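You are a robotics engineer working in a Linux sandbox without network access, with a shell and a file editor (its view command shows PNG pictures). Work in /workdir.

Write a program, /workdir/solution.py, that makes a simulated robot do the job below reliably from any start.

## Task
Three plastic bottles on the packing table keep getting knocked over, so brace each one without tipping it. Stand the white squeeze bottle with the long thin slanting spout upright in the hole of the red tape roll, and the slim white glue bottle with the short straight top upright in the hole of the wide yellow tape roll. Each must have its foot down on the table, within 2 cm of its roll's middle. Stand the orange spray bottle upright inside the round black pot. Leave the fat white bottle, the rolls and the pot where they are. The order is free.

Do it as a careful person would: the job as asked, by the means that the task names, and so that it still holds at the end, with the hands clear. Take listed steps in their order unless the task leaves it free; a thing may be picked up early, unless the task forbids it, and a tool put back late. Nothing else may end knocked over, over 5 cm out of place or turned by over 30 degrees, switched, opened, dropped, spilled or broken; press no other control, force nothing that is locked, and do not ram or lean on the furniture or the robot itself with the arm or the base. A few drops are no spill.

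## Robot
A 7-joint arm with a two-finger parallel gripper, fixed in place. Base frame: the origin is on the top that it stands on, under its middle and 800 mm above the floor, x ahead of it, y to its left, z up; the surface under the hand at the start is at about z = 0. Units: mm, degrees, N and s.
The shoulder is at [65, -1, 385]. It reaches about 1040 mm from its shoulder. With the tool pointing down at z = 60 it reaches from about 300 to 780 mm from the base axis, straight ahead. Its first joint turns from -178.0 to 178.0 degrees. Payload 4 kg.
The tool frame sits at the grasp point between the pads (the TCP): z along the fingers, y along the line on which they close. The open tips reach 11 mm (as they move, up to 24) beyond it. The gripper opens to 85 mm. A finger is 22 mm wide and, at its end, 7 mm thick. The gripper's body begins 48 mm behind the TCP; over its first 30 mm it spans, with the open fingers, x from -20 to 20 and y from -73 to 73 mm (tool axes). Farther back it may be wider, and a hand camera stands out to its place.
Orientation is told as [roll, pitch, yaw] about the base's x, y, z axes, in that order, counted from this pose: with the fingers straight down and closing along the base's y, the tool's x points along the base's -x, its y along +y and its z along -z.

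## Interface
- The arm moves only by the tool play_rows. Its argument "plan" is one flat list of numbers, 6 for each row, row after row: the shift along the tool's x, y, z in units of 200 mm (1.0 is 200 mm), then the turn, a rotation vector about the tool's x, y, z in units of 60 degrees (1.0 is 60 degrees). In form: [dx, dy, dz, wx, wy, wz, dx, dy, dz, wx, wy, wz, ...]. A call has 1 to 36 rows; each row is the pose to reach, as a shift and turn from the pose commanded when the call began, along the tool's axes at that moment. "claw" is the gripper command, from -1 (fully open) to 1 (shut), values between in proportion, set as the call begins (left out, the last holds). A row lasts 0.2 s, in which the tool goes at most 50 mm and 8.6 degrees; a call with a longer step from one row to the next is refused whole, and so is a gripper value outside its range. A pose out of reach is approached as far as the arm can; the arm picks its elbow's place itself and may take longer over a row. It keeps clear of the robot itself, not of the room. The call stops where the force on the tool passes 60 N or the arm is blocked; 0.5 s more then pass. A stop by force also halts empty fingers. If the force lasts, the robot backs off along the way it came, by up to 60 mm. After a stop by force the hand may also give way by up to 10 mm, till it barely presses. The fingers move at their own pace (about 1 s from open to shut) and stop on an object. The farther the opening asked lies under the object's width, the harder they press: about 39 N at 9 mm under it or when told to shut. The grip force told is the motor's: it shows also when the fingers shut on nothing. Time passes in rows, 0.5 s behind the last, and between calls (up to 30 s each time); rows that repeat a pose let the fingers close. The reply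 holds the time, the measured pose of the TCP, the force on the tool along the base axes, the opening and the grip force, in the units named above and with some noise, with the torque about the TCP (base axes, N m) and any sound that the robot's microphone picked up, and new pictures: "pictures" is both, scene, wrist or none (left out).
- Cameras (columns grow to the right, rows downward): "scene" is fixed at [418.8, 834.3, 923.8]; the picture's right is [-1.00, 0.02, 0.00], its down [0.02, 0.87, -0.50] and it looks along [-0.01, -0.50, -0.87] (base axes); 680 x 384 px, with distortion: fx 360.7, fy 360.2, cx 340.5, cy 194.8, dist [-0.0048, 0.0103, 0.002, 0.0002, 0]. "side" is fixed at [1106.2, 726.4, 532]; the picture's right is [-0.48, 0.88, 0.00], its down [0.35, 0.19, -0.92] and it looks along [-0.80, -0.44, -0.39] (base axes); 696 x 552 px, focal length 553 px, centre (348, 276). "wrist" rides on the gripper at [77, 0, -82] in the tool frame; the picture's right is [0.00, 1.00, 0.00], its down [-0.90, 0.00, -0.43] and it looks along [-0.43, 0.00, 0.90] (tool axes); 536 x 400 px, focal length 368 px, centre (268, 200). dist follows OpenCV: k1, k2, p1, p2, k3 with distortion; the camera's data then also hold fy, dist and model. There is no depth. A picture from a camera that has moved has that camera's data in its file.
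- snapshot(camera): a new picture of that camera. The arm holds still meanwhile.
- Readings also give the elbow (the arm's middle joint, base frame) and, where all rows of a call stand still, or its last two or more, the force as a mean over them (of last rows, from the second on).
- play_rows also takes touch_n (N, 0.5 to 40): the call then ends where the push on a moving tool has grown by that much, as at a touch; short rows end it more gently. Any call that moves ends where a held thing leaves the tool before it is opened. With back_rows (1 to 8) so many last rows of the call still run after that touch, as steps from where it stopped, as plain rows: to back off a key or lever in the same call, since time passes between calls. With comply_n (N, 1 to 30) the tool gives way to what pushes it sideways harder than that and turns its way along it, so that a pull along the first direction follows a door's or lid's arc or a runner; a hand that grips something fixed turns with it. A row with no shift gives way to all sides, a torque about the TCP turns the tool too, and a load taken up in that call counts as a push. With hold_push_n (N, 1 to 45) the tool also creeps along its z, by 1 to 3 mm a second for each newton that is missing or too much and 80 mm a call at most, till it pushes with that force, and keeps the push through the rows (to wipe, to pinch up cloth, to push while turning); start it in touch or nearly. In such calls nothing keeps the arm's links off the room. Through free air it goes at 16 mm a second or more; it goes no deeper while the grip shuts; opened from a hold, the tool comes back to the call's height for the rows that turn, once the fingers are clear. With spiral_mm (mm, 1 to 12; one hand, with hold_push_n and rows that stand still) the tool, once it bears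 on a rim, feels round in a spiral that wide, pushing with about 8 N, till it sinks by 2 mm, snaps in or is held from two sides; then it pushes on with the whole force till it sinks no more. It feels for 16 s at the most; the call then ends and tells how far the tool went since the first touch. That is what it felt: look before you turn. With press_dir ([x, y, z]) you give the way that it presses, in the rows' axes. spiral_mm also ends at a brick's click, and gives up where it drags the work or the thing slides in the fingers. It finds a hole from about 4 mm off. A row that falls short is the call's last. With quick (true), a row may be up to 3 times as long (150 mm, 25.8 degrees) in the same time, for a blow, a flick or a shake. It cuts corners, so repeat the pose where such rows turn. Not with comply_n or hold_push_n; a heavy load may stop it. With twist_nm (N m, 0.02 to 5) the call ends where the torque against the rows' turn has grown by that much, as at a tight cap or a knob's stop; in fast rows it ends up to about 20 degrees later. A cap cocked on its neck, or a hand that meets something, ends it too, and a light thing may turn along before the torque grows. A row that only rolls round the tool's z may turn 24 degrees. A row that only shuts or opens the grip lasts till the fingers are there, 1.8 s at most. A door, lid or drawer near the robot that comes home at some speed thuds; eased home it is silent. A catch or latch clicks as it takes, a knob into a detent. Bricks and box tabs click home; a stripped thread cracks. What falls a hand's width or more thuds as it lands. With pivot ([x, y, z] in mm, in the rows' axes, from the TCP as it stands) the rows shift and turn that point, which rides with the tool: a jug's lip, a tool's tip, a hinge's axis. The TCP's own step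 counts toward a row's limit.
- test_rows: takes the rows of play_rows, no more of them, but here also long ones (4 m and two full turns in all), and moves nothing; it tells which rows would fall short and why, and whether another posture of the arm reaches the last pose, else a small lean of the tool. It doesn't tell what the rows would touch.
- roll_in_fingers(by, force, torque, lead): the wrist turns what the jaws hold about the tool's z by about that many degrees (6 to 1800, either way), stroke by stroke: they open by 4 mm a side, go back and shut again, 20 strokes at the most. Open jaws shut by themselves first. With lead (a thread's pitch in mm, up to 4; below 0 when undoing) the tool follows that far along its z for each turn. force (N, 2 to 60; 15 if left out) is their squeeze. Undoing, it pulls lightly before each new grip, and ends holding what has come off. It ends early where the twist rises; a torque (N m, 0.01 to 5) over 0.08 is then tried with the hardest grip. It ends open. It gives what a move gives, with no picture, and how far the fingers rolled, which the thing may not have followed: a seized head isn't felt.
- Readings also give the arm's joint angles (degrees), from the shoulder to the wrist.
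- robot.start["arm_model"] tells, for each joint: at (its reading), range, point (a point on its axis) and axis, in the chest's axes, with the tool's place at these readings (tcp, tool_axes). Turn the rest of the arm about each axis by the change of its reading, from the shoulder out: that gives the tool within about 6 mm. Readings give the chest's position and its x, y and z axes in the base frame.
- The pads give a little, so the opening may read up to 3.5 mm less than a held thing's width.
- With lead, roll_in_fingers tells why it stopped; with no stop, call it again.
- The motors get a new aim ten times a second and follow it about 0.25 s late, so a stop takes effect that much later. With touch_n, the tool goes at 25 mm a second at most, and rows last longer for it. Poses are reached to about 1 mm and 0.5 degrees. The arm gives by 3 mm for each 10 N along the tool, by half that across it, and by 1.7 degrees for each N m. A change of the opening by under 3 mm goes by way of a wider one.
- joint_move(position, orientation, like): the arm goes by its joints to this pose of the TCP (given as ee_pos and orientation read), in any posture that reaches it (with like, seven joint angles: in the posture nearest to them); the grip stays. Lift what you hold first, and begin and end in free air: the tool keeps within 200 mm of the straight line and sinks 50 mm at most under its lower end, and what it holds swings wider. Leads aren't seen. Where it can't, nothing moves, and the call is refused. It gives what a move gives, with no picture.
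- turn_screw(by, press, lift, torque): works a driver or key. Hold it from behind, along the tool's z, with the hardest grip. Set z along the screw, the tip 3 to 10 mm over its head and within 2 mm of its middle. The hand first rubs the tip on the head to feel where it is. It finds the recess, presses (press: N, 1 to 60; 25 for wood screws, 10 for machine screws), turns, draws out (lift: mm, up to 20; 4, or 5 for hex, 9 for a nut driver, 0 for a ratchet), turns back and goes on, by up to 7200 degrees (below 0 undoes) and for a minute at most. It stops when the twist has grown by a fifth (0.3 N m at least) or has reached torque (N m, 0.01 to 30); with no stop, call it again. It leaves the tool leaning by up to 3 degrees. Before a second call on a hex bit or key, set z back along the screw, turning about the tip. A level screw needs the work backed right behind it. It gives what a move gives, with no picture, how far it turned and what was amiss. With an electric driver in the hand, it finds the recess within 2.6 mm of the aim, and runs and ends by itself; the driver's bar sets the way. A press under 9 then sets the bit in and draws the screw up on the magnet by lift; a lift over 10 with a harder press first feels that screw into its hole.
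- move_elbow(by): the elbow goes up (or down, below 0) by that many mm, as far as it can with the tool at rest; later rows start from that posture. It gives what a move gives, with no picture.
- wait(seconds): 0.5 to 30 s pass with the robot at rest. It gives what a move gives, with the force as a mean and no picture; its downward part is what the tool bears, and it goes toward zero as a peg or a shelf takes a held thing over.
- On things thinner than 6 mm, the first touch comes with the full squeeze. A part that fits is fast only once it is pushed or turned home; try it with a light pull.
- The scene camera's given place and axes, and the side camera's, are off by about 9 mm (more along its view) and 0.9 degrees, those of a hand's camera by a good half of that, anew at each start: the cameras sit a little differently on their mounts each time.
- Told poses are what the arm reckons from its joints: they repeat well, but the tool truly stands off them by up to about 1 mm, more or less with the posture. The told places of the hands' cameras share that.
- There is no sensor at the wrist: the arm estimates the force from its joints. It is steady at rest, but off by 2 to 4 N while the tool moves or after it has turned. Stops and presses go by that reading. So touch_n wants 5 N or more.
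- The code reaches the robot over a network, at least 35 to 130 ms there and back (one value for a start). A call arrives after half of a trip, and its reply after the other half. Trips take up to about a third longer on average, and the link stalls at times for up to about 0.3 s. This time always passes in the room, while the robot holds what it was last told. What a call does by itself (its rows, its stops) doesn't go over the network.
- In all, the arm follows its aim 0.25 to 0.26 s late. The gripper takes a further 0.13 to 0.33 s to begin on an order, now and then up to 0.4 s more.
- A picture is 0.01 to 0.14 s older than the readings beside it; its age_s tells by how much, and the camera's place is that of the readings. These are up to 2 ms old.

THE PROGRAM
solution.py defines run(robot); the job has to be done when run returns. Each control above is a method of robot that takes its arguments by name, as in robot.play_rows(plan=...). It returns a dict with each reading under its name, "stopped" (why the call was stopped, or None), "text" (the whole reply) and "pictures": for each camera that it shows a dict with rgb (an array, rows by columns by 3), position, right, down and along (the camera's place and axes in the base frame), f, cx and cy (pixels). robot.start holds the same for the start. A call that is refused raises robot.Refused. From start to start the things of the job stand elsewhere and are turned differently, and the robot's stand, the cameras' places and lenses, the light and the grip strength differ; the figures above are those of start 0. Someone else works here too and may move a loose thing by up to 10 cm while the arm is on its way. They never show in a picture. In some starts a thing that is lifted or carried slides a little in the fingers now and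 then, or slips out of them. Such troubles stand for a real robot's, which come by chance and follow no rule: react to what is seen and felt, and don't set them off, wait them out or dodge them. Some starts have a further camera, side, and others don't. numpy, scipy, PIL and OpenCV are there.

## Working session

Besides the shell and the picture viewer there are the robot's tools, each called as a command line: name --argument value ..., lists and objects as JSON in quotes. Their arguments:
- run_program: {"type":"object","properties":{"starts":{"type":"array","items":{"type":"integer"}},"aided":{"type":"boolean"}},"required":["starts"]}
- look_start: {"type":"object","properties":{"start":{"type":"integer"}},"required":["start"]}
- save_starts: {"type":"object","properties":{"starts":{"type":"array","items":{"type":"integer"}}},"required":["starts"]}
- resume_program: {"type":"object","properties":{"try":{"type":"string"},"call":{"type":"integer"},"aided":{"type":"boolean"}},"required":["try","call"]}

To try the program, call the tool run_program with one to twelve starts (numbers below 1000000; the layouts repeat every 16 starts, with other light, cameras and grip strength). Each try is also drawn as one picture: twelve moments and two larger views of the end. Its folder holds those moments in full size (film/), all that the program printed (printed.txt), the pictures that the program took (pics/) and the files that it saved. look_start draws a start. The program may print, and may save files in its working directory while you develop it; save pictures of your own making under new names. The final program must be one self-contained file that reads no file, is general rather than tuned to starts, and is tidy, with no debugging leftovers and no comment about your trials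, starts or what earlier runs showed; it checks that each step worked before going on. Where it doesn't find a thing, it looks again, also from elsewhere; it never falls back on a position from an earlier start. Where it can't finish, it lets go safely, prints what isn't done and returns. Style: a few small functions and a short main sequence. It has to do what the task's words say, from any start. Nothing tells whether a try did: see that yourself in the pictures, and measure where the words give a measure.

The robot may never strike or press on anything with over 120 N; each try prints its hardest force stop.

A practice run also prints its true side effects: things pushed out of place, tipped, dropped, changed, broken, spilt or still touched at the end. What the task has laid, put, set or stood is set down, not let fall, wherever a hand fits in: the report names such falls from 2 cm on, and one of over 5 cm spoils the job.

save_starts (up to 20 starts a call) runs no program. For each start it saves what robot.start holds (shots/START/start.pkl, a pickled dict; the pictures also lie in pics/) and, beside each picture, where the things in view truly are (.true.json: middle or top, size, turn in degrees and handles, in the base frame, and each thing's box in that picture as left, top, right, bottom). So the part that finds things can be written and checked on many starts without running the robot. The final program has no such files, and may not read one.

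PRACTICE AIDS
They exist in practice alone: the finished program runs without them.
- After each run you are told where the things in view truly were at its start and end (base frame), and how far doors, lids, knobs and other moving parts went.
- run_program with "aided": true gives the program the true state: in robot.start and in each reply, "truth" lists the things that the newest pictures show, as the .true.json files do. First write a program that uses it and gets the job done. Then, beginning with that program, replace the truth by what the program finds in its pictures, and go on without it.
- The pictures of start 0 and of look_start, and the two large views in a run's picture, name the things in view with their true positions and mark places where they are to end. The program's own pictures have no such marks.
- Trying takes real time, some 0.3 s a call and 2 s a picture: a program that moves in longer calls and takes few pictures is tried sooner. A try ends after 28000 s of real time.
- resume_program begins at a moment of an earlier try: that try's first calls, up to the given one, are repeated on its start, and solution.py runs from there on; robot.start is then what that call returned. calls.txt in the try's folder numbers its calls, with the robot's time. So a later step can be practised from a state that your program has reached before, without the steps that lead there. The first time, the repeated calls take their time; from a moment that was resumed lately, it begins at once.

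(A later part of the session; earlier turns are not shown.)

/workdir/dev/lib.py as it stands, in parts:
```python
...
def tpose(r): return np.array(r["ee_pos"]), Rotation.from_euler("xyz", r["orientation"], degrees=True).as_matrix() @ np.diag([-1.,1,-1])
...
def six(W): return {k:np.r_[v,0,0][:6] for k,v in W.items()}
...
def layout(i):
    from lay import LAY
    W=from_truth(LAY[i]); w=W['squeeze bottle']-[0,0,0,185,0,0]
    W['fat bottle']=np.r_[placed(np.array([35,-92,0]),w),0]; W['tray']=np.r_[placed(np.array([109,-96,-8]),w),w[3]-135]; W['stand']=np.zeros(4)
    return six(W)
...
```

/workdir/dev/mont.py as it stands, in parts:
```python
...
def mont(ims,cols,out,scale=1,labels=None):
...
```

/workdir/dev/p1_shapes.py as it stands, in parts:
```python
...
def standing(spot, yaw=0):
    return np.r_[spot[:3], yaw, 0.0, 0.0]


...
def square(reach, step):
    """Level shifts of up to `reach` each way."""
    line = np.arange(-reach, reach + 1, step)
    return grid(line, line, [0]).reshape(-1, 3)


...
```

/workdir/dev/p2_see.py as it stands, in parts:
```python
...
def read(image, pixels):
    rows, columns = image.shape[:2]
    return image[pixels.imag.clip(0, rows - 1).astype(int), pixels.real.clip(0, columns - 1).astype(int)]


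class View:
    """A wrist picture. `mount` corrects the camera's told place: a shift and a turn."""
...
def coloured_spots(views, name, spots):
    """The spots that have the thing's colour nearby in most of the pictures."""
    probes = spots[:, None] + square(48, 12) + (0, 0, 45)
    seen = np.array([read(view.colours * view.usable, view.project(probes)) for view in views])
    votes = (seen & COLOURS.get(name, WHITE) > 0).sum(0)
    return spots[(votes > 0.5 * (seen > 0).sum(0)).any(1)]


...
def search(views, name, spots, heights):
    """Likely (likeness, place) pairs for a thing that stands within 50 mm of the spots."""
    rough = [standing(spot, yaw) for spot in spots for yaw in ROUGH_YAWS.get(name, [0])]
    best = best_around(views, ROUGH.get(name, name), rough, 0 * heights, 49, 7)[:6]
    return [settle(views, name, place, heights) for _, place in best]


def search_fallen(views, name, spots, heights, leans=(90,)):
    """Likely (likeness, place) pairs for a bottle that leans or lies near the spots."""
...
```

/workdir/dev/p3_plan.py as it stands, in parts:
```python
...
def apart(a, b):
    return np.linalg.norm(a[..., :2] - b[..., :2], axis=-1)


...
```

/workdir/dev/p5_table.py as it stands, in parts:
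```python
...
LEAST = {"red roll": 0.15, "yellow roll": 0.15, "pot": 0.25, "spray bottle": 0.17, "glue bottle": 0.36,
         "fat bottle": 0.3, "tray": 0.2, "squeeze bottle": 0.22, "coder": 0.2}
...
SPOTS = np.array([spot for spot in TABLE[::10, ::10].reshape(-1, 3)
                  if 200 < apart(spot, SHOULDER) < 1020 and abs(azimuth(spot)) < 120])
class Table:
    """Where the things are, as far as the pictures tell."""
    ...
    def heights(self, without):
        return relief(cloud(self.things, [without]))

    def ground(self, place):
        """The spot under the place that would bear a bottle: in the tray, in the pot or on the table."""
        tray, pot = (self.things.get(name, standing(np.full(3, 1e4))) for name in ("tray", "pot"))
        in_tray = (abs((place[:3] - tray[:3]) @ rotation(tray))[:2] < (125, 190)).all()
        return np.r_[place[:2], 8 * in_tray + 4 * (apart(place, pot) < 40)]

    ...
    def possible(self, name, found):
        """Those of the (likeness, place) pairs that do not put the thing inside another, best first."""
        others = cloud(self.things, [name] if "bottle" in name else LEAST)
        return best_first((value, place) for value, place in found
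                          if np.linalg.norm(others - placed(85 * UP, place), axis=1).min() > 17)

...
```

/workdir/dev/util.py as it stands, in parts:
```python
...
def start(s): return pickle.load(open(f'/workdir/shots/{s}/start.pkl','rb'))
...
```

```bash
cd /workdir/dev; cat p5_table.py p6_job.py; cat spy.py drop.py
```

```text
# ---------------------------------------------------------------- the things on the table

# The things in the order in which they are sought, each with the least likeness that counts.
LEAST = {"red roll": 0.15, "yellow roll": 0.15, "pot": 0.25, "spray bottle": 0.17, "glue bottle": 0.36,
         "fat bottle": 0.3, "tray": 0.2, "squeeze bottle": 0.22, "coder": 0.2}
# A bottle whose upright likeness is below this may have fallen.
UPRIGHT = {"squeeze bottle": 0.36, "spray bottle": 0.3, "glue bottle": 0.52}
HOLDERS = {"squeeze bottle": "red roll", "spray bottle": "pot", "glue bottle": "yellow roll"}
SPOTS = np.array([spot for spot in TABLE[::10, ::10].reshape(-1, 3)
                  if 200 < apart(spot, SHOULDER) < 1020 and abs(azimuth(spot)) < 120])


class Table:
    """Where the things are, as far as the pictures tell."""

    def __init__(self, arm):
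        self.arm, self.things = arm, {"stand": np.zeros(6)}
        self.overview, self.close_ups = [], {}
        self.variation = cycle((0, 30, -20, 20, -30))

    def heights(self, without):
        return relief(cloud(self.things, [without]))

    def ground(self, place):
        """The spot under the place that would bear a bottle: in the tray, in the pot or on the table."""
        tray, pot = (self.things.get(name, standing(np.full(3, 1e4))) for name in ("tray", "pot"))
        in_tray = (abs((place[:3] - tray[:3]) @ rotation(tray))[:2] < (125, 190)).all()
        return np.r_[place[:2], 8 * in_tray + 4 * (apart(place, pot) < 40)]

    def bare(self, without):
        """For each cell, how far the white table top is free all round it."""
        seen = np.array([read(view.colours * view.usable, view.project(TABLE)) for view in self.overview])
        white = (seen & WHITE > 0).sum(0) > 0.4 * (seen > 0).sum(0)
        return CELL * ndimage.distance_transform_edt(white & (self.heights(without) == 0))

    def sweep(self):
        """Look over the whole table, near and far."""
        shift = next(self.variation)
        bearings = np.linspace(76, -42, 5) + shift / 3
        self.overview = self.arm.look_from([lookout(bearing, 60 + shift, 22) for bearing in bearings[:4]]
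                                           + [lookout(bearing, shift) for bearing in bearings[::-1]])

    def possible(self, name, found):
        """Those of the (likeness, place) pairs that do not put the thing inside another, best first."""
        others = cloud(self.things, [name] if "bottle" in name else LEAST)
        return best_first((value, place) for value, place in found
                          if np.linalg.norm(others - placed(85 * UP, place), axis=1).min() > 17)

    def candidates(self, name, seek=search):
        """The three places where the overview best shows the thing."""
        spots = coloured_spots(self.overview, name, SPOTS)
        if name == "tray" and "fat bottle" in self.things:
            spots = spots[apart(spots, self.things["fat bottle"]) < 190]
        return [place for _, place in self.possible(name, seek(self.overview, name, spots, self.heights(name)))[:3]]

    def guesses(self, name):
        """Places worth a close look: where the thing was, then what new sweeps suggest."""
        yield from [self.things.pop(name)] if name in self.things else self.candidates(name)
        for _ in range(2):
            self.sweep()
            yield from self.candidates(name)
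            if name in HOLDERS:
                yield from self.candidates(name, search_fallen)

    def recognise(self, views, name, guess, fallen=False):
        """The (likeness, place) pairs that close views allow near a guess, best first."""
        heights, spots = self.heights(name), guess[:3] + square(100, 100)
        if "bottle" in name:
            guess, spots = standing(self.ground(guess), guess[3]), np.array([self.ground(spot) for spot in spots])
        found = search(views, name, spots, heights) + [settle(views, name, guess, heights)]
        if fallen:
            found += [(value - 0.1, place) for lift, leans in ((0, range(15, 121, 15)), (49, [1]))
                      for value, place in search_fallen(views, name, spots + lift * UP, heights, leans)]
        return self.possible(name, found)

    def look_at(self, place):
        return self.arm.look_from(viewpoints(placed(60 * UP, place), next(self.variation)))

    def inspect(self, name, guess):
        """Look closely at a place, and note where the thing is if it is near."""
        views = self.look_at(guess)
        found = self.recognise(views, name, guess)
        if all(value < UPRIGHT.get(name, LEAST[name]) for value, _ in found):
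            views += self.look_at(guess)
            found = self.recognise(views, name, guess, fallen=name in UPRIGHT)
        if all(value < LEAST[name] for value, _ in found):
            return False
        place = found[0][1]
        if "bottle" in name and abs(place[4]) < 10 and place[2] < 25:
            place = standing(self.ground(placed(60 * UP, place)), place[3] + place[5])
        self.things[name], self.close_ups[name] = place, views
        refine(views, self.things, [name])
        return True

    def find(self, name):
        if not any(self.inspect(name, guess) for guess in self.guesses(name)):
            raise Trouble(f"the {name} is nowhere to be seen")
        return self.things[name]

    def survey(self):
        """Find all things, and with their help how the camera sits on the hand."""
        self.sweep()
        locate_camera(self.overview)
        holders = {name: place for name in HOLDERS.values() for place in self.candidates(name)[:1]}
        self.things.update(holders)
        refine(self.overview, self.things, holders, calibrate=True)
        for name in LEAST:
            with suppress(Trouble):
                self.find(name)
        exact = [name for name in self.close_ups if name not in ("tray", "coder")]
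        for name in exact:
            self.things[name][2] = self.ground(self.things[name])[2] * (name != "pot")
        for _ in range(2):
            refine(sum(self.close_ups.values(), self.overview), self.things, exact, calibrate=True)

    def is_braced(self, name):
        holder, bottle = self.find(HOLDERS[name]), self.find(name)
        return not bottle[4] and apart(bottle, holder) < (30 if HOLDERS[name] == "pot" else 20)


# ---------------------------------------------------------------- the job

def check_hold(arm, hold):
    if abs(arm.opening - hold.width) > 7:
        raise Trouble("the fingers do not hold the bottle as they should")


def in_hand(arm, hold):
    """[x, y, z, heading] of the foot of a bottle that is held upright."""
    return np.r_[backed(arm.pose, -hold.depth)[0] - hold.height * UP, tool_angles(arm.pose[1])[0]]


def reach_for(arm, table, name, hold, way):
    """Bring the open hand up to the bottle, and make sure that it is still there."""
    arm.travel(raised(backed(way[0])), [backed(way[0]), *way])
    arm.move([backed(way[0])], claw=claw_for(hold.opening))
    if not still_there(arm.look(), name, table.things[name], table.heights(name)):
        raise Trouble("the bottle is not where it was")


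@contextmanager
def gripping(arm, table, name, hold, way):
    """Grip the bottle at the first pose of the way; afterwards let go and back off."""
    reach_for(arm, table, name, hold, way)
    try:
        arm.move(way[:1], 15)
        arm.grip(hold.width - 12 if hold.width > 40 else 0)
        check_hold(arm, hold)
        yield
    finally:
        table.things[name] = standing(table.ground(in_hand(arm, hold)))
        arm.grip(hold.opening)
        arm.play([backed(arm.pose)], 15)


def lower(arm, foot, heading, hold, rim):
    """Lower the bottle past the rim until it bears; a second push rules out a false touch."""
    arm.move([holding(foot + (rim + 18) * UP, heading, hold)], 25)
    for _ in range(2):
        check_hold(arm, hold)
        arm.play([holding(foot - 15 * UP, heading, hold)], 10, touch_n=7)


def park(arm, table, name, hold):
    """Stand the bottle that is in the hand on a bare spot nearby."""
    here, by_spout = in_hand(arm, hold), arm.opening < 12
    bare, obstacles = table.bare(name), cloud(table.things, [name])
    final = hold._replace(width=arm.opening, tilt=hold.tilt + 20 * by_spout)
    options = []
    for spot in sorted(TABLE[::4, ::4][bare[::4, ::4] > 70], key=lambda spot: apart(spot, here))[:40]:
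        cost, heading = best_heading(obstacles, name, spot, final, 2 * wrapped(here[3] - azimuth(here)))
        options.append((cost + apart(spot, here) / 100, *spot, heading))
    there = np.array(min(options)[1:])
    arm.move(plan_route(table.heights(name), bare > 50, name, hold, here, there), 20)
    lower(arm, there[:3], there[3], final._replace(height=165, depth=5) if by_spout else final, 12)
    if by_spout:
        arm.grip(hold.opening)
        arm.play([holding(there, there[3], final._replace(height=130, depth=5))], 10)


def stand_up(arm, table, name):
    plan = plan_righting(table.things, name, table.ground(placed(60 * UP, table.things[name])))
    if plan is None:
        raise Trouble("the hand has no room at the fallen bottle")
    hold, way = plan
    with gripping(arm, table, name, hold, way):
        arm.move(way, 12)
        check_hold(arm, hold)
        park(arm, table, name, hold)


def transfer(arm, table, name):
    place, goal = table.things[name], table.ground(table.things[HOLDERS[name]])
    plan = plan_grasp(table.things, name, goal)
    if plan is None:
        raise Trouble("the hand has no room")
    hold, pick, put = plan
    route = plan_route(table.heights(name), table.bare(name) > 50, name, hold, np.r_[place[:3], pick], np.r_[goal, put])
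    with gripping(arm, table, name, hold, [holding(place, pick, hold), *route]):
        try:
            arm.move(route, paces(name, hold, route))
            lower(arm, goal, put, hold, CLOUDS[HOLDERS[name]][:, 2].max())
            if in_hand(arm, hold)[2] > goal[2] + 30:
                raise Trouble("the bottle does not go down")
        except (Trouble, arm.robot.Refused):
            if arm.opening > 2 and arm.reading["finger_force"] > 10:
                park(arm, table, name, hold)
            raise


def brace(arm, table, name):
    """Work until the bottle is seen upright in its holder; tell whether it is."""
    for _ in range(7):
        try:
            if table.is_braced(name):
                return True
            step = stand_up if table.things[name][4] else transfer
            step(arm, table, name)
        except (Trouble, arm.robot.Refused) as trouble:
            print(f"{name}: {trouble}")
            if name not in table.things or HOLDERS[name] not in table.things:
                break
    return False


def run(robot):
    arm = Arm(robot)
    table = Table(arm)
    table.survey()
    for name in HOLDERS:
        brace(arm, table, name)
    undone = [name for name in HOLDERS if not brace(arm, table, name)]
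    arm.rise()
    for name in undone:
        print(f"Not done: the {name} does not stand in the {HOLDERS[name]}.")


# ---- practice logging only (not part of the final program)
import pickle, time, traceback
LOG=[]; F=open('full.txt','w')
def note(*a): print(*a,file=F,flush=True)
def truth(r):
    t=r.get('truth') or []; t=t.get('things',[]) if isinstance(t,dict) else t
    return [(x['name'][:4],x['centre'],x['yaw'],x['tilt']) for x in t if 'centre' in x and x['name']=={'sq':'wash bottle','gl':'glue bottle','sp':'small spray bottle'}.get((TAG[-1]+'  ').split(' ')[1][:2])]
class Spy:
    def __init__(s,r): s.r=r; s.start=r.start; s.Refused=r.Refused; s.now=r.start; s.n=0
    def __getattr__(s,n):
        def f(**k):
            s.n+=1
            try: r=getattr(s.r,n)(**k)
            except s.Refused as e: note(s.n,'REFUSED',n,np.round(k.get('like',0)),s.now['joint angles'],str(e)[:200]); raise
            if n=='snapshot': LOG.append(dict(pic=r['pictures']['wrist'],now=s.now,tag=TAG[-1],n=s.n)); note(s.n,'snap',len(LOG)-1,truth(r))
            else: s.now=r; note(s.n,n[:4],*[r[k] for k in('time_s','ee_pos','joint angles','ft_force','gripper_width','finger_force')],(r['stopped'] or '')[:70])
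            return r
        return f
TAG=['']
def traced(owner,n,show):
    g=getattr(owner,n) if owner else globals()[n]
    def f(*a,**k):
        TAG.append(n+' '+' '.join(x for x in a if isinstance(x,str))); t=time.process_time()
        try: r=g(*a,**k)
        finally: tag=TAG.pop()
        note('#',tag,show(a,r),'%.1fs'%(time.process_time()-t)); return r
    setattr(owner,n,f) if owner else globals().__setitem__(n,f)
np.set_printoptions(suppress=True,precision=1,linewidth=250)
traced(Table,'possible',lambda a,r:[(round(100*v),p.round().astype(int).tolist()) for v,p in r[:3]])
traced(Table,'inspect',lambda a,r:(r,[a[0].things.get(k) for k in a[0].things if a[1] in k]))
traced(Table,'sweep',lambda a,r:len(a[0].overview))
traced(Table,'survey',lambda a,r:({k:v.round(1).tolist() for k,v in a[0].things.items()},a[0].arm.mount.round(2).tolist()))
for n in('still_there','plan_grasp','park','reach_for'): traced(None,n,lambda a,r:r)
traced(None,'plan_righting',lambda a,r:r and (r[0],r[1][0][0],np.array(tool_angles(r[1][0][1])),np.array(tool_angles(r[1][-1][1]))))
job=run
def run(robot):
    try: job(Spy(robot))
    except Exception: print(traceback.format_exc()[-600:])
    pickle.dump(LOG,open('log.pkl','wb'))


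# ---- practice only: let each bottle fall over once on its way, to test the recovery
_move=Arm.move; _transfer=transfer; DROPPED=set(); NOW=[None]
def transfer(arm,table,name):
    NOW[0]=name; _transfer(arm,table,name)
def move(self,poses,step=35,**o):
    if np.ndim(step) and NOW[0] not in DROPPED:
        DROPPED.add(NOW[0]); rng=np.random.default_rng(int(abs(self.pose[0].sum())*10))
        k=rng.integers(len(poses)//4,len(poses)); a=rng.uniform(0,6.28); p,R=poses[k]
        _move(self,poses[:k+1],step[:k+1])
        self.play([(p,turned(25*np.r_[np.cos(a),np.sin(a),0])@R)],20); self.grip(85); note('# DROP',NOW[0],p,np.degrees(a))
        raise Trouble('test drop')
    _move(self,poses,step,**o)
Arm.move=move
```

```bash
cd /workdir/dev; cat p[1-9]_*.py > ../solution.py; cat lib.py ev.py ed.py t15.py t17.py t18.py; ls ../runs; free -m
```

```text
import sys,time,pickle,glob
from mont import mont
for f in sorted(glob.glob('/workdir/dev/p[0-9]_*.py')): exec(compile(open(f).read(),f,'exec'))
NM={'wash':'squeeze bottle','glue':'glue bottle','spray':'spray bottle','red':'red roll','yellow':'yellow roll','pot':'pot','coder':'coder','fat':'fat bottle','tray':'tray'}
def tpose(r): return np.array(r["ee_pos"]), Rotation.from_euler("xyz", r["orientation"], degrees=True).as_matrix() @ np.diag([-1.,1,-1])
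def oldlog(run):
    L=pickle.load(open(run,'rb')); mount=np.zeros(6); out=[]
    for l in L:
        if 'W' in l:
            v=View(l['pictures']['wrist'],tpose(l['now']),l['now']['gripper_width'],mount); v.tag=l['tag']
            v.T={NM[k]:np.r_[p,y] for k,(p,y) in l['W'].items()}; v.T['coder'][3]+=90; v.T['stand']=np.zeros(4)
            if not out or v.tag!='survey' or np.linalg.norm(out[-1].tool[0]-v.tool[0])>5: out.append(v)
    return out
def draw(v,things,k=1,pads=False):
    im=cv2.resize(v.picture['rgb'][...,::-1],None,fx=k,fy=k,interpolation=cv2.INTER_CUBIC)
    P=[v.visible_outline(n,p,relief(cloud(things,[n])))[0] for n,p in things.items() if n!='stand']
    if pads: P.append(v.outline(v.on_tool(PADS),2)[0])
    for u in v.project(np.vstack(P)):
        if abs(u)<3000: cv2.circle(im,(int(u.real*k),int(u.imag*k)),1 if k>1 else 0,(255,0,255) if read(v.usable,np.array([u]))[0] else (0,255,0),-1)
    return im
TN={'wash bottle':'squeeze bottle','glue bottle':'glue bottle','small spray bottle':'spray bottle','tape roll':'red roll','roll of packing tape':'yellow roll','slop pot':'pot','hand coder':'coder','alcohol bottle':'fat bottle','sorting tray':'tray'}
def six(W): return {k:np.r_[v,0,0][:6] for k,v in W.items()}
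def from_truth(T):
    W={}
    for n,t in T.items():
        if n in TN and 'centre' in t:
            k=TN[n]; y=t['yaw']+{'sq':180,'sp':180,'co':90}.get(k[:2],0)
            W[k]=np.r_[placed(np.array([-{'sq':20,'sp':8.5}.get(k[:2],0),0,0]),np.r_[t['centre'][:2],t['foot_top_z'][0],y,0,0]),y,0,0]
    return W
def layout(i):
    from lay import LAY
    W=from_truth(LAY[i]); w=W['squeeze bottle']-[0,0,0,185,0,0]
    W['fat bottle']=np.r_[placed(np.array([35,-92,0]),w),0]; W['tray']=np.r_[placed(np.array([109,-96,-8]),w),w[3]-135]; W['stand']=np.zeros(4)
    return six(W)
def newlog(run,tags=None,ix=None):
    mount=np.zeros(6); out=[]
    for i,l in enumerate(pickle.load(open(run+'/log.pkl','rb'))):
        if ix is not None and i not in ix: continue
        if tags and l['tag'] not in tags: continue
        v=View(l['pic'],tpose(l['now']),l['now']['gripper_width'],mount); v.tag=l['tag']; v.T=l.get('W'); v.raw=l.get('raw'); out.append(v)
    return out
PAL=np.zeros((128,3),np.uint8); PAL[[1,2,4,8,16,32,64]]=[(255,255,255),(40,40,40),(0,0,255),(0,140,255),(0,255,255),(255,0,0),(0,140,0)]

import re
np.set_printoptions(suppress=True,precision=1,linewidth=200)
def surveyed(run,ix):
    V=newlog(run,ix=ix); W,m=eval(re.search(r'# survey  (.*\)) ',open(run+'/full.txt').read())[1]); V[0].mount[:]=m
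    T=Table(None); T.things=six(W); return V,T
import sys,re
# compact event list of a run
for run in sys.argv[1:]:
    print('==',run); t=0; last=None; tr=''; seen=set(); val=''
    for l in open(run+'/full.txt'):
        w=l.split()
        if len(w)>2 and w[1] in('play','join'): t=w[2]; n=w[0]
        if 'snap' in l and '[(' in l: tr=l[l.index('[('):].strip().replace('.0','')
        if 'snap' in l: pic=w[2]
        if l.startswith('# possible'): val=' '.join(re.findall(r'\((-?\d+),',l))
        o=None
        if l.startswith('# survey'): o='surveyed'
        if l.startswith('# DROP') or l.startswith('# park') or l.startswith('# PRINT'): o=l[2:70].strip()
        if l.startswith('# plan_righting'): o='plan '+re.sub(r'array|\w+=|[ \d.]+s$',"",l.strip()[16:]).replace('  ',' ')[:140]
        if 'held thing' in l and w[0]!='#': o='SLIP '+l[l.index('['):l.index(']')+1]
        if 'REFUSED' in l: o='REFUSED '+w[2]
        if 'still_there' in l and 'False' in l: o='not there'
        m=re.match(r'# inspect (sq|sp|gl)\w+ bottle \((\w+), \[(?:array\(\[(.*?)\])?',l)
        if m:
            p=[round(float(x)) for x in m[3].split(',')] if m[3] else None
            if not p or p[4]: o=f'{m[1]} {p} v {val} pic {pic} {tr}'
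            key=(m[1],tr,bool(p)); tr=''
            if o and key in seen: o=None
            seen.add(key)
        if o and o!=last: print(' ',t,n,o); last=o
def sub(f,a,b):
    s=open(f).read(); assert s.count(a)==1,(f,a,s.count(a)); open(f,'w').write(s.replace(a,b))
def between(f,a,b,new):
    s=open(f).read(); i=s.index(a); j=s.index(b,i+1) if b else len(s); open(f,'w').write(s[:i]+new+s[j:])
from lib import *
np.set_printoptions(suppress=True,precision=1,linewidth=200)
V=newlog('../runs/010_start101'); V[0].mount[:]=[2.34, 3.89, -5.92, 0.5, -0.3, 0.53]
T=Table(None); T.things=layout(5); ims=[]
for n,ix,g in (('squeeze bottle',(34,35),(357,485,0)),('spray bottle',(68,69),(351,340,0)),('squeeze bottle',(43,44),(394,-208,0))):
    t=time.time(); vs=[V[i] for i in ix]; f=T.recognise(vs,n,standing(np.array(g)))
    print(n,'%.0fs'%(time.time()-t),[(round(100*v),p.round()) for v,p in f[:3]],'upright',[round(100*v) for v,p in f if not p[4]][:1])
    if ix[0]==43: break
    T.things[n]=f[0][1]; refine(vs,T.things,[n]); print(T.things[n]); t=time.time()
    ims+=[draw(v,{n:T.things[n],'stand':np.zeros(6)},2)[50:700,0:800] for v in vs]
    r=plan_righting(T.things,n,T.ground(T.things[n])); print(r and (r[0],r[1][0][0],np.array(tool_angles(r[1][0][1])),np.array(tool_angles(r[1][-1][1]))),'%.0fs'%(time.time()-t))
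mont(ims,2,'../v/t15.png',0.7)
import lib
from lib import *
import itertools,re
lib.BAL=float(sys.argv[1])
def show(T,vs,n,g,fall=False):
    H=T.heights(n); sp=np.array([T.ground(s) for s in g[:3]+square(100,100)])
    f=T.possible(n,search_fallen(vs,n,sp,H,(30,60,90)) if fall else search(vs,n,sp,H))
    return '%.0f/%.0f'%(100*f[0][0],100*max([v for v,p in f if apart(p,f[0][1])>30]+[0])) if f else '-'
for k in (100,101,102,110):
    run='../runs/010_start%d'%k; V=newlog(run); W,m=eval(re.search(r'# survey  (.*\)) ',open(run+'/full.txt').read())[1]); V[0].mount[:]=m
    T=Table(None); T.things=six(W); o=''
    first={}
    for t,g in itertools.groupby(V,lambda v:v.tag): first.setdefault(t[8:],list(g)[:2])
    for n in ('squeeze bottle','glue bottle','fat bottle'):
        f=T.possible(n,search(V[:9],n,coloured_spots(V[:9],n,SPOTS),T.heights(n)))
        o+=' %s sweep %.0f/%.0f close '%(n[:2],100*max([v for v,p in f if apart(p,T.things[n])<20]+[0]),100*max([v for v,p in f if apart(p,T.things[n])>20]+[0]))+show(T,first[n],n,T.things[n])
    for n,m in (('squeeze bottle','glue bottle'),('glue bottle','squeeze bottle')):
        p=T.things.pop(m); o+=' %s-on-%s '%(n[:2],m[:2])+show(T,first[m],n,p); T.things[m]=p
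        o+=' fallen-none '+show(T,first['yellow roll'],n,T.things['yellow roll']-[100,0,0,0,0,0],True)
    print(lib.BAL,k,o,flush=True)
    if k==101:
        print(lib.BAL,'lying',show(T,V[34:36],'squeeze bottle',np.array([357,485,0]),True),'coil',[show(T,V[43:45],n,np.array([394,-208,0]),f) for n in('squeeze bottle','glue bottle') for f in(0,1)])
from lib import *
for i in range(int(sys.argv[1]),16,2):
    W=layout(i); o=''
    if i==7: W['pot']=standing((20,320,0))
    if i==11: W['pot']=standing((151,392,0)); W['red roll']=standing((359,449,0))
    for n,h in HOLDERS.items():
        goal=W[h][:3]; p=plan_grasp(W,n,goal)
        if not p: o+=' NONE|'; continue
        hold,pick,put=p; ob=cloud(W,[n]); H=relief(ob)
        r=plan_route(H,ndimage.distance_transform_edt(H==0)>5,n,hold,np.r_[W[n][:3],pick],np.r_[goal,put]); g=holding(W[n],pick,hold)
        q,ok=wrist_for([raised(backed(g)),backed(g),g]+r)
        o+=' t%d %d>%d cl%.0f/%.0f z%d%s%s%s|'%(hold.tilt,pick-azimuth(W[n]),put-azimuth(goal),clearance(ob,g,hold.opening),clearance(ob,holding(goal,put,hold),hold.opening),max(x[0][2] for x in r)-hold.height,'' if posture(*stacked(r))[1].all() else ' UNREACH',' flip'*int(q[5]<0),'' if ok else ' WRIST')
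        W[n]=standing(goal,W[n][3]-pick+put)
    print(i,o,[(round(tool_angles(a)[0]-azimuth(W['pot'])),round(tool_angles(a)[1])) for p,a in viewpoints(W['pot'][:3]+60*UP,0)],flush=True)
002_start0
004_start0
004_start1
004_start3
005_start3
006_start0
007_start0
007_start1
007_start2
007_start3
007_start4
007_start5
008_start0
008_start1
008_start10
008_start12
008_start13
008_start14
008_start15
008_start5
008_start6
008_start8
008_start9
009_start0
009_start1
009_start11
009_start12
009_start14
009_start2
009_start3
009_start4
009_start5
009_start7
009_start8
009_start9
010_start100
010_start101
010_start102
010_start110
011_start16
011_start17
011_start18
011_start19
011_start22
011_start23
011_start27
011_start28
               total        used        free      shared  buff/cache   available
Mem:            3984         340        3272          13         598        3643
Swap:              0           0           0
```

View /workdir/start0/pics/000_side.png

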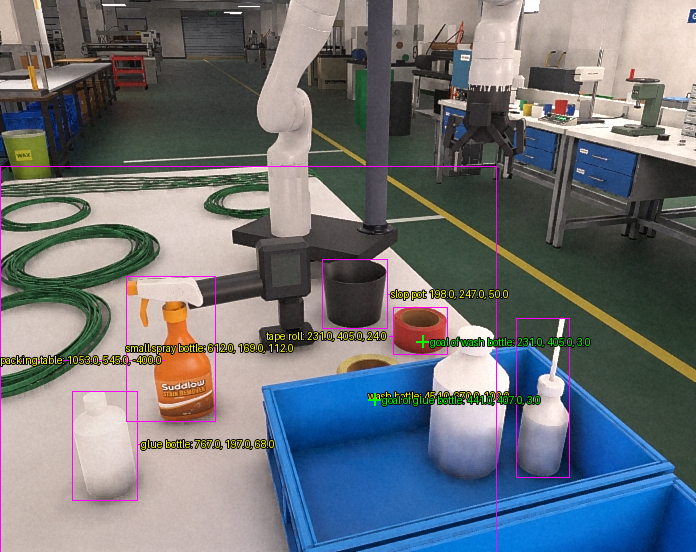

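```bash
cd /workdir/dev; export OMP_NUM_THREADS=1 OPENBLAS_NUM_THREADS=1; cat mont.py; grep -n "^# inspect\|^# sweep\|snap" ../runs/011_start16/full.txt | head -60 | cut -c1-150; ls -la ../runs/011_start*/log.pkl
```

```text
import cv2,numpy as np,sys
def mont(ims,cols,out,scale=1,labels=None):
    ims=[cv2.imread(i) if isinstance(i,str) else i for i in ims]
    ims=[cv2.resize(i,None,fx=scale,fy=scale,interpolation=cv2.INTER_AREA if scale<1 else cv2.INTER_CUBIC) for i in ims]
    h=max(i.shape[0] for i in ims);w=max(i.shape[1] for i in ims)
    R=(len(ims)+cols-1)//cols
    M=np.zeros((R*h,cols*w,3),np.uint8)
    for k,i in enumerate(ims):
        i=i.copy()
        if i.ndim==2:i=cv2.cvtColor(i,cv2.COLOR_GRAY2BGR)
        if labels: cv2.putText(i,str(labels[k]),(3,16),0,0.55,(0,0,255),2)
        M[k//cols*h:k//cols*h+i.shape[0],k%cols*w:k%cols*w+i.shape[1]]=i
    cv2.imwrite(out,M)
3:3 snap 0 []
5:5 snap 1 []
7:7 snap 2 []
9:9 snap 3 []
11:11 snap 4 []
13:13 snap 5 []
15:15 snap 6 []
17:17 snap 7 []
19:19 snap 8 []
20:# sweep  9 0.4s
26:22 snap 9 []
28:24 snap 10 []
30:# inspect red roll (True, [array([231.2, 403.8,   0. ,  -4.5,   0. ,   0. ])]) 0.2s
33:27 snap 11 []
38:32 snap 12 []
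40:# inspect yellow roll (True, [array([441.4, 406.2,   0. ,   0.4,   0. ,   0. ])]) 0.2s
43:35 snap 13 []
45:37 snap 14 []
47:# inspect pot (True, [array([198.4, 244.9,   0. ,   0.8,   0. ,   0. ])]) 0.2s
50:39 snap 15 [('smal', [612.0, 169.0, 112.0], 133.0, 0)]
53:42 snap 16 [('smal', [612.0, 169.0, 112.0], 133.0, 0)]
57:45 snap 17 [('smal', [612.0, 169.0, 112.0], 133.0, 0)]
60:48 snap 18 [('smal', [612.0, 169.0, 112.0], 133.0, 0)]
62:# inspect spray bottle (True, [array([607.6, 175.5,   0. , 310.6,   0. ,   0. ])]) 48.4s
66:51 snap 19 [('glue', [767.0, 197.0, 68.0], 61.0, 0)]
69:54 snap 20 [('glue', [767.0, 197.0, 68.0], 61.0, 0)]
73:57 snap 21 [('glue', [767.0, 197.0, 68.0], 61.0, 0)]
76:60 snap 22 [('glue', [767.0, 197.0, 68.0], 61.0, 0)]
78:# inspect glue bottle (False, []) 47.3s
81:63 snap 23 [('glue', [767.0, 197.0, 68.0], 61.0, 0)]
84:66 snap 24 [('glue', [767.0, 197.0, 68.0], 61.0, 0)]
88:69 snap 25 [('glue', [767.0, 197.0, 68.0], 61.0, 0)]
91:72 snap 26 [('glue', [767.0, 197.0, 68.0], 61.0, 0)]
93:# inspect glue bottle (False, []) 42.3s
96:75 snap 27 [('glue', [767.0, 197.0, 68.0], 61.0, 0)]
99:78 snap 28 [('glue', [767.0, 197.0, 68.0], 61.0, 0)]
103:81 snap 29 [('glue', [767.0, 197.0, 68.0], 61.0, 0)]
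106:84 snap 30 [('glue', [767.0, 197.0, 68.0], 61.0, 0)]
108:# inspect glue bottle (False, []) 44.7s
111:87 snap 31 []
113:89 snap 32 []
115:91 snap 33 []
117:93 snap 34 []
120:96 snap 35 []
122:98 snap 36 []
124:100 snap 37 []
126:102 snap 38 []
129:105 snap 39 []
130:# sweep  9 0.5s
133:107 snap 40 [('glue', [767.0, 197.0, 68.0], 61.0, 0)]
136:110 snap 41 [('glue', [767.0, 197.0, 68.0], 61.0, 0)]
140:113 snap 42 [('glue', [767.0, 197.0, 68.0], 61.0, 0)]
143:116 snap 43 [('glue', [767.0, 197.0, 68.0], 61.0, 0)]
145:# inspect glue bottle (False, []) 39.1s
148:119 snap 44 [('glue', [767.0, 197.0, 68.0], 61.0, 0)]
151:122 snap 45 [('glue', [767.0, 197.0, 68.0], 61.0, 0)]
155:125 snap 46 [('glue', [767.0, 197.0, 68.0], 61.0, 0)]
158:128 snap 47 [('glue', [767.0, 197.0, 68.0], 61.0, 0)]
160:# inspect glue bottle (False, []) 38.2s
163:131 snap 48 [('glue', [767.0, 197.0, 68.0], 61.0, 0)]
-rw-r--r-- 1 agent agent 346145408 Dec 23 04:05 ../runs/011_start16/log.pkl
-rw-r--r-- 1 agent agent  98801608 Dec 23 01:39 ../runs/011_start17/log.pkl
-rw-r--r-- 1 agent agent 140113283 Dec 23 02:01 ../runs/011_start18/log.pkl
-rw-r--r-- 1 agent agent  98800632 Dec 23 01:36 ../runs/011_start19/log.pkl
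-rw-r--r-- 1 agent agent 156279344 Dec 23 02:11 ../runs/011_start22/log.pkl
-rw-r--r-- 1 agent agent  66516236 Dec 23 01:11 ../runs/011_start23/log.pkl
-rw-r--r-- 1 agent agent 107837725 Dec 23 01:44 ../runs/011_start27/log.pkl
-rw-r--r-- 1 agent agent 120130690 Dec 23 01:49 ../runs/011_start28/log.pkl
```

```bash
cd /workdir/dev; export OMP_NUM_THREADS=1 OPENBLAS_NUM_THREADS=1; mkdir -p sets; cat > mkset.py <<'E'
from lib import *
import itertools,os
for run in sys.argv[1:]:
    L=pickle.load(open(run+'/log.pkl','rb')); k=int(run.split('start')[1])
    m=re.search(r'# survey  (.*\)) ',open(run+'/full.txt').read()); W,m=eval(m[1])
    first={}
    for t,g in itertools.groupby(L,lambda l:l['tag']):
        if t.startswith('inspect'): first.setdefault(t[8:],list(g)[:4])
    pickle.dump(dict(sweep=L[:9],close=first,W=W,m=m),open('sets/%d.pkl'%k,'wb'))
    print(k,{n[:3]:len(v) for n,v in first.items()},[n for n in LEAST if n not in W],m)
E
python mkset.py ../runs/01[01]_start*
cat >> lib.py <<'E'
def testset(k):
    S=pickle.load(open('/workdir/dev/sets/%d.pkl'%k,'rb')); m=np.array(S['m'],float)
    mk=lambda L:[View(l['pic'],tpose(l['now']),l['now']['gripper_width'],m) for l in L]
    T=Table(None); T.things=six(S['W']); T.overview=mk(S['sweep']); C={n:mk(L) for n,L in S['close'].items()}
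    for n,p in layout(k%16).items(): T.things.setdefault(n,p)
    return T,C
E
cat > t19.py <<'E'
from lib import *
T,C=testset(16)
vs=C['glue bottle']+C['squeeze bottle'][:2]
mont([v.picture['rgb'][...,::-1] for v in vs],3,'../v/t19.png',1)
E
python t19.py
```

```text
100 {'red': 2, 'yel': 2, 'pot': 2, 'spr': 2, 'glu': 2, 'fat': 2, 'tra': 2, 'squ': 2, 'cod': 2} [] [1.71, 1.51, -6.16, 0.2, -0.02, 0.01]
101 {'red': 2, 'yel': 2, 'pot': 2, 'spr': 2, 'glu': 2, 'fat': 2, 'tra': 2, 'squ': 2, 'cod': 2} [] [2.34, 3.89, -5.92, 0.5, -0.3, 0.53]
102 {'red': 2, 'yel': 2, 'pot': 2, 'spr': 2, 'glu': 2, 'fat': 2, 'tra': 2, 'squ': 2, 'cod': 2} [] [1.31, 5.24, -1.47, -0.16, 0.56, 0.39]
110 {'red': 2, 'yel': 2, 'pot': 2, 'spr': 2, 'glu': 2, 'fat': 2, 'tra': 2, 'squ': 2, 'cod': 2} [] [-2.69, -5.66, 6.27, -0.06, -0.22, -0.45]
16 {'red': 2, 'yel': 2, 'pot': 2, 'spr': 4, 'glu': 4, 'fat': 2, 'tra': 2, 'squ': 2, 'cod': 2} [] [0.15, -1.12, 4.78, -0.05, 0.04, -0.06]
17 {'red': 2, 'yel': 2, 'pot': 2, 'spr': 2, 'glu': 2, 'fat': 2, 'tra': 2, 'squ': 2, 'cod': 2} [] [-6.9, -2.94, 11.26, -0.62, -0.36, 0.42]
18 {'red': 2, 'yel': 2, 'pot': 2, 'spr': 2, 'glu': 2, 'fat': 2, 'tra': 2, 'squ': 2, 'cod': 2} [] [-1.97, -6.22, -7.14, 0.35, 1.13, -0.17]
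19 {'red': 2, 'yel': 2, 'pot': 2, 'spr': 2, 'glu': 2, 'fat': 2, 'tra': 2, 'squ': 2, 'cod': 2} [] [5.29, 2.28, -7.07, -0.0, 0.28, 0.02]
22 {'red': 2, 'yel': 2, 'pot': 2, 'spr': 2, 'glu': 2, 'fat': 2, 'tra': 2, 'squ': 2, 'cod': 2} [] [-4.59, -0.86, 0.52, -0.19, 0.42, -0.23]
23 {'red': 2, 'yel': 2, 'pot': 2, 'spr': 2, 'glu': 2, 'fat': 2, 'tra': 2, 'squ': 2, 'cod': 2} [] [3.47, -3.43, 5.28, 0.05, -0.31, -0.21]
27 {'red': 2, 'yel': 2, 'pot': 2, 'spr': 2, 'glu': 2, 'fat': 2, 'tra': 2, 'squ': 2, 'cod': 2} [] [2.07, -1.71, -10.04, -0.56, 0.25, -0.38]
28 {'red': 2, 'yel': 2, 'pot': 2, 'spr': 2, 'glu': 2, 'fat': 2, 'tra': 2, 'squ': 2, 'cod': 2} [] [0.92, 3.04, 1.47, -0.3, -0.38, 0.1]
```

View /workdir/v/t19.png

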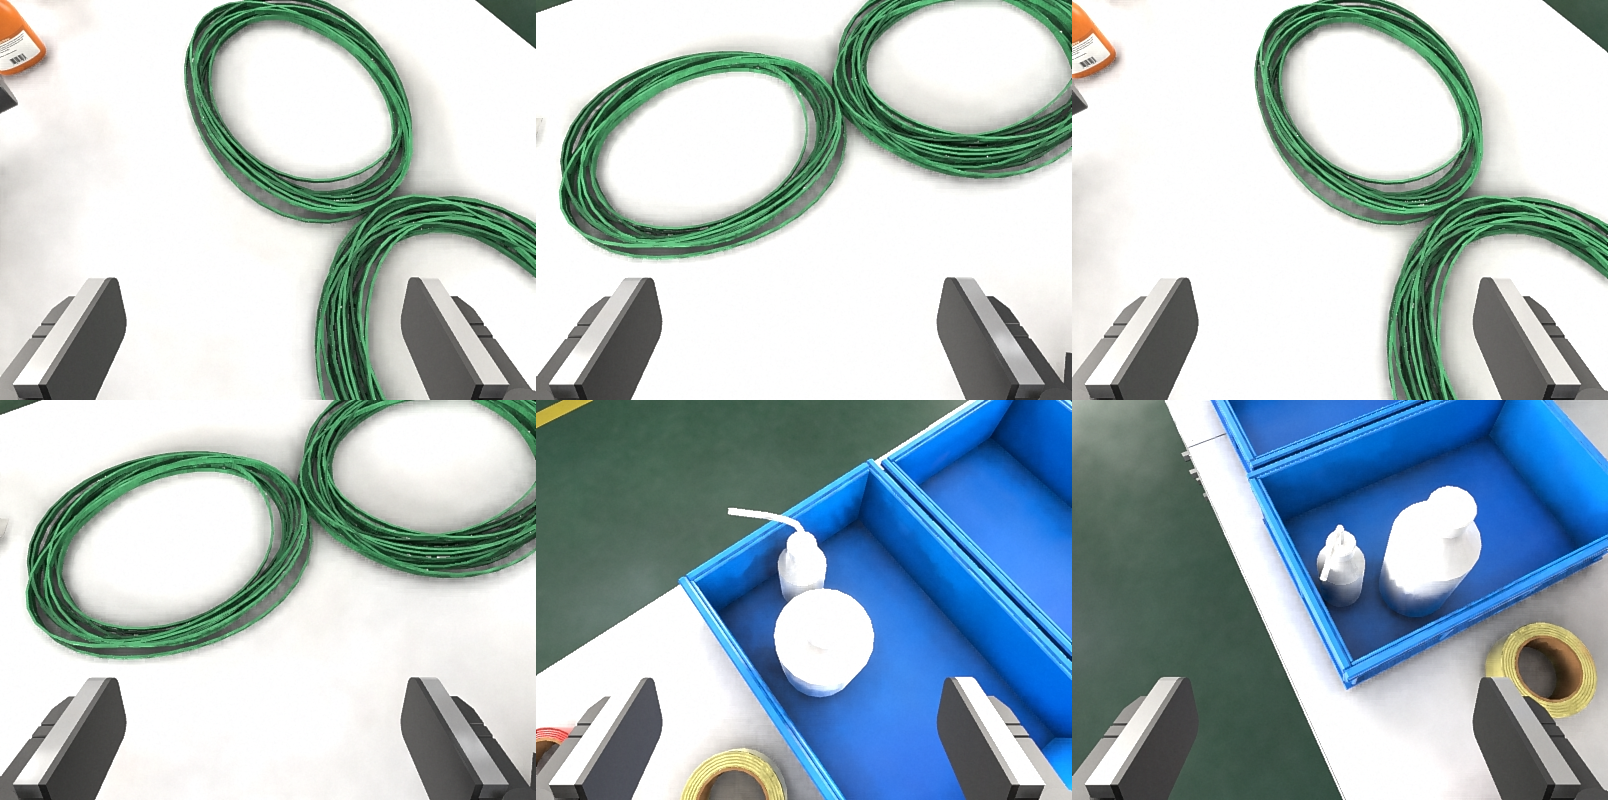

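```bash
cd /workdir/dev; export OMP_NUM_THREADS=1 OPENBLAS_NUM_THREADS=1; cat > t19.py <<'E'
from lib import *
run='../runs/011_start16'
L=pickle.load(open(run+'/log.pkl','rb'))
S=pickle.load(open('sets/16.pkl','rb')); print(S['W'])
S['close']['glue bottle']=L[163:165]; S['coil']=L[19:21]
pickle.dump(S,open('sets/16.pkl','wb'))
ix=(5,6,7,163,164,165)
g=lambda im:(255*(im/255.)**4).astype(np.uint8)
mont([L[i]['pic']['rgb'][...,::-1] for i in ix],3,'../v/t19.png',1,ix)
E
python t19.py; grep -n "snap 16[0-9]\|inspect glue bottle (True" ../runs/011_start16/full.txt | cut -c1-140
```

```text
{'stand': [0.0, 0.0, 0.0, 0.0, 0.0, 0.0], 'red roll': [232.1, 403.7, 0.0, -4.7, 0.0, 0.0], 'yellow roll': [442.1, 405.9, 0.0, -2.6, 0.0, 0.0], 'pot': [198.3, 246.1, 0.0, 2.5, 0.0, 0.0], 'spray bottle': [607.7, 174.5, 0.0, 312.8, 0.0, 0.0], 'glue bottle': [769.4, 196.1, 0.0, 1.8, 0.0, 0.0], 'fat bottle': [509.8, 579.6, 8.0, 0.4, 0.0, 0.0], 'tray': [585.0, 575.8, 0.0, 45.1, 0.0, 0.0], 'squeeze bottle': [474.3, 671.0, 8.0, 184.7, 0.0, 0.0], 'coder': [406.7, 144.2, 0.0, 314.0, 0.0, 0.0]}
267:# inspect glue bottle (True, [array([768.8, 197. ,   0. ,   2.3,   0. ,   0. ])]) 35.6s
652:# inspect glue bottle (True, [array([768.8, 196.4,   0. ,  -4.4,   0. ,   0. ])]) 38.2s
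657:518 snap 160 [('glue', [767.0, 197.0, 68.0], 61.0, 0)]
670:528 snap 161 []
675:533 snap 162 []
680:536 snap 163 [('glue', [593.0, 111.0, 68.0], 68.0, 0)]
683:539 snap 164 [('glue', [593.0, 111.0, 68.0], 68.0, 0)]
687:542 snap 165 [('glue', [593.0, 111.0, 68.0], 68.0, 0)]
690:545 snap 166 [('glue', [593.0, 111.0, 68.0], 68.0, 0)]
694:547 snap 167 []
696:549 snap 168 []
698:551 snap 169 []
881:# inspect glue bottle (True, [array([545.1, 397.2,   0.8, 206.3,  23. ,  80. ])]) 37.6s
979:# inspect glue bottle (True, [array([543.3, 394.7,   6.8, 203.5,  23.9,  79.1])]) 36.5s
1094:# inspect glue bottle (True, [array([550.9, 406.5,   5.7, 208.3,  28.4,  55. ])]) 29.9s
1805:# inspect glue bottle (True, [array([539.6, 399.8,   6.6, 216.5,  22.9,  84.4])]) 40.7s
1843:# inspect glue bottle (True, [array([510.3, 424.5,  -0.6, 301.2,  43.1, 199.6])]) 31.0s
```

View /workdir/v/t19.png

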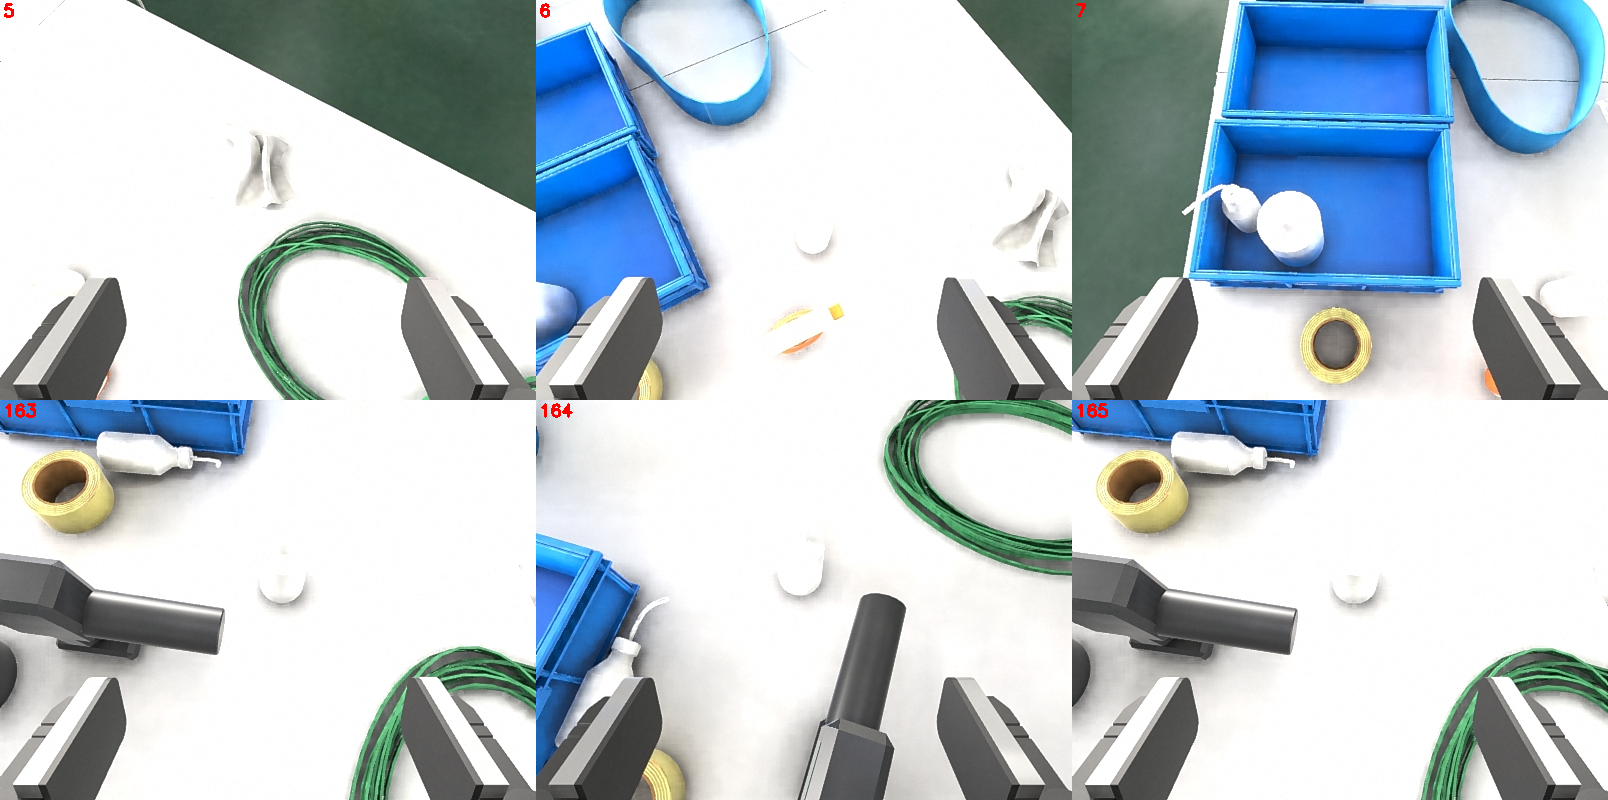

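```bash
cd /workdir/dev; export OMP_NUM_THREADS=1 OPENBLAS_NUM_THREADS=1; mkdir -p old/r011; cp p[1-9]_*.py old/r011/
cat > t20.py <<'E'
from lib import *
def show(T,vs,n,g,fall=False):
    H=T.heights(n); sp=np.array([T.ground(s) for s in g[:3]+square(100,100)])
    f=T.possible(n,search_fallen(vs,n,sp,H,(30,60,90)) if fall else search(vs,n,sp,H))
    return '%.0f/%.0f'%(100*max([v for v,p in f if apart(p,g)<20]+[0]),100*max([v for v,p in f if apart(p,g)>20]+[0])) if f else '-'
for k in map(int,sys.argv[1:]):
    T,C=testset(k); o=''; V=T.overview
    for n in ('squeeze bottle','glue bottle','fat bottle','spray bottle'):
        f=T.possible(n,search(V,n,coloured_spots(V,n,SPOTS),T.heights(n)))
        g=standing((593,111,0)) if (k,n)==(16,'glue bottle') else T.things[n]
        o+=' %s %.0f/%.0f '%(n[:2],100*max([v for v,p in f if apart(p,T.things[n])<20]+[0]),100*max([v for v,p in f if apart(p,T.things[n])>20]+[0]))+show(T,C[n][:2],n,g)
    for n,m in (('squeeze bottle','glue bottle'),('glue bottle','squeeze bottle')):
        p=T.things.pop(m); o+=' %s-on-%s '%(n[:2],m[:2])+show(T,C[m][:2],n,standing((593,111,0)) if (k,m)==(16,'glue bottle') else p); T.things[m]=p
    print(k,'sat %.2f'%np.mean([(v.picture['rgb'].min(2)>250).mean() for v in V]),o,flush=True)
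E
(python t20.py 16 17 18 19 22 23 > a.txt &  python t20.py 27 28 100 101 102 110 > b.txt; wait); cat a.txt b.txt
python - <<'E'
import pickle,glob,numpy as np
o=[]
for f in glob.glob('/workdir/shots/*/start.pkl'):
    s=pickle.load(open(f,'rb')); im=s['pictures']['wrist']['rgb']; w=im.min(2); m=(im.max(2)-w<30)&(w>120)
    o.append((int(np.percentile(w[m],80)),int(f.split('/')[-2])))
print(sorted(o))
E
```

```text
16 sat 0.34  sq 46/33 43/18 gl 29/31 25/9 fa 64/31 56/29 sp 27/13 27/0 sq-on-gl 9/11 gl-on-sq 27/16
17 sat 0.00  sq 44/32 44/20 gl 56/30 62/21 fa 51/36 55/14 sp 51/0 50/0 sq-on-gl 32/25 gl-on-sq 26/14
18 sat 0.00  sq 40/21 44/17 gl 78/31 69/19 fa 54/29 56/10 sp 43/0 45/0 sq-on-gl 27/18 gl-on-sq 25/14
19 sat 0.00  sq 42/30 45/16 gl 57/27 65/21 fa 62/29 60/9 sp 52/19 52/0 sq-on-gl 22/18 gl-on-sq 31/12
22 sat 0.00  sq 41/29 43/22 gl 65/27 67/12 fa 59/27 55/33 sp 55/0 52/0 sq-on-gl 24/9 gl-on-sq 30/10
23 sat 0.02  sq 43/26 45/15 gl 80/26 71/13 fa 60/32 54/12 sp 55/0 52/0 sq-on-gl 28/14 gl-on-sq 29/13
27 sat 0.00  sq 39/35 45/15 gl 76/30 64/15 fa 62/29 62/16 sp 54/13 55/0 sq-on-gl 29/15 gl-on-sq 30/11
28 sat 0.01  sq 46/30 45/15 gl 64/25 67/13 fa 63/30 57/9 sp 50/0 51/0 sq-on-gl 23/15 gl-on-sq 32/9
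100 sat 0.00  sq 40/30 50/25 gl 70/27 72/14 fa 55/27 55/17 sp 50/0 51/0 sq-on-gl 40/27 gl-on-sq 20/18
101 sat 0.00  sq 40/29 42/12 gl 68/26 70/18 fa 59/27 59/16 sp 50/17 48/11 sq-on-gl 28/21 gl-on-sq 29/13
102 sat 0.00  sq 44/29 44/16 gl 60/24 68/14 fa 49/28 58/23 sp 55/0 46/0 sq-on-gl 24/11 gl-on-sq 32/18
110 sat 0.03  sq 44/39 50/20 gl 60/33 70/19 fa 61/41 63/13 sp 50/20 52/0 sq-on-gl 29/22 gl-on-sq 43/19
[(143, 2), (155, 3), (162, 26), (170, 5), (172, 23), (175, 19), (177, 15), (181, 27), (181, 39), (182, 11), (184, 10), (184, 41), (186, 14), (188, 8), (188, 24), (189, 7), (189, 46), (193, 1), (197, 31), (200, 30), (202, 22), (202, 43), (203, 12), (203, 40), (207, 17), (208, 45), (209, 4), (210, 20), (211, 29), (212, 18), (212, 44), (219, 0), (222, 37), (228, 13), (228, 21), (235, 9), (237, 28), (238, 6), (250, 25), (254, 16)]
```

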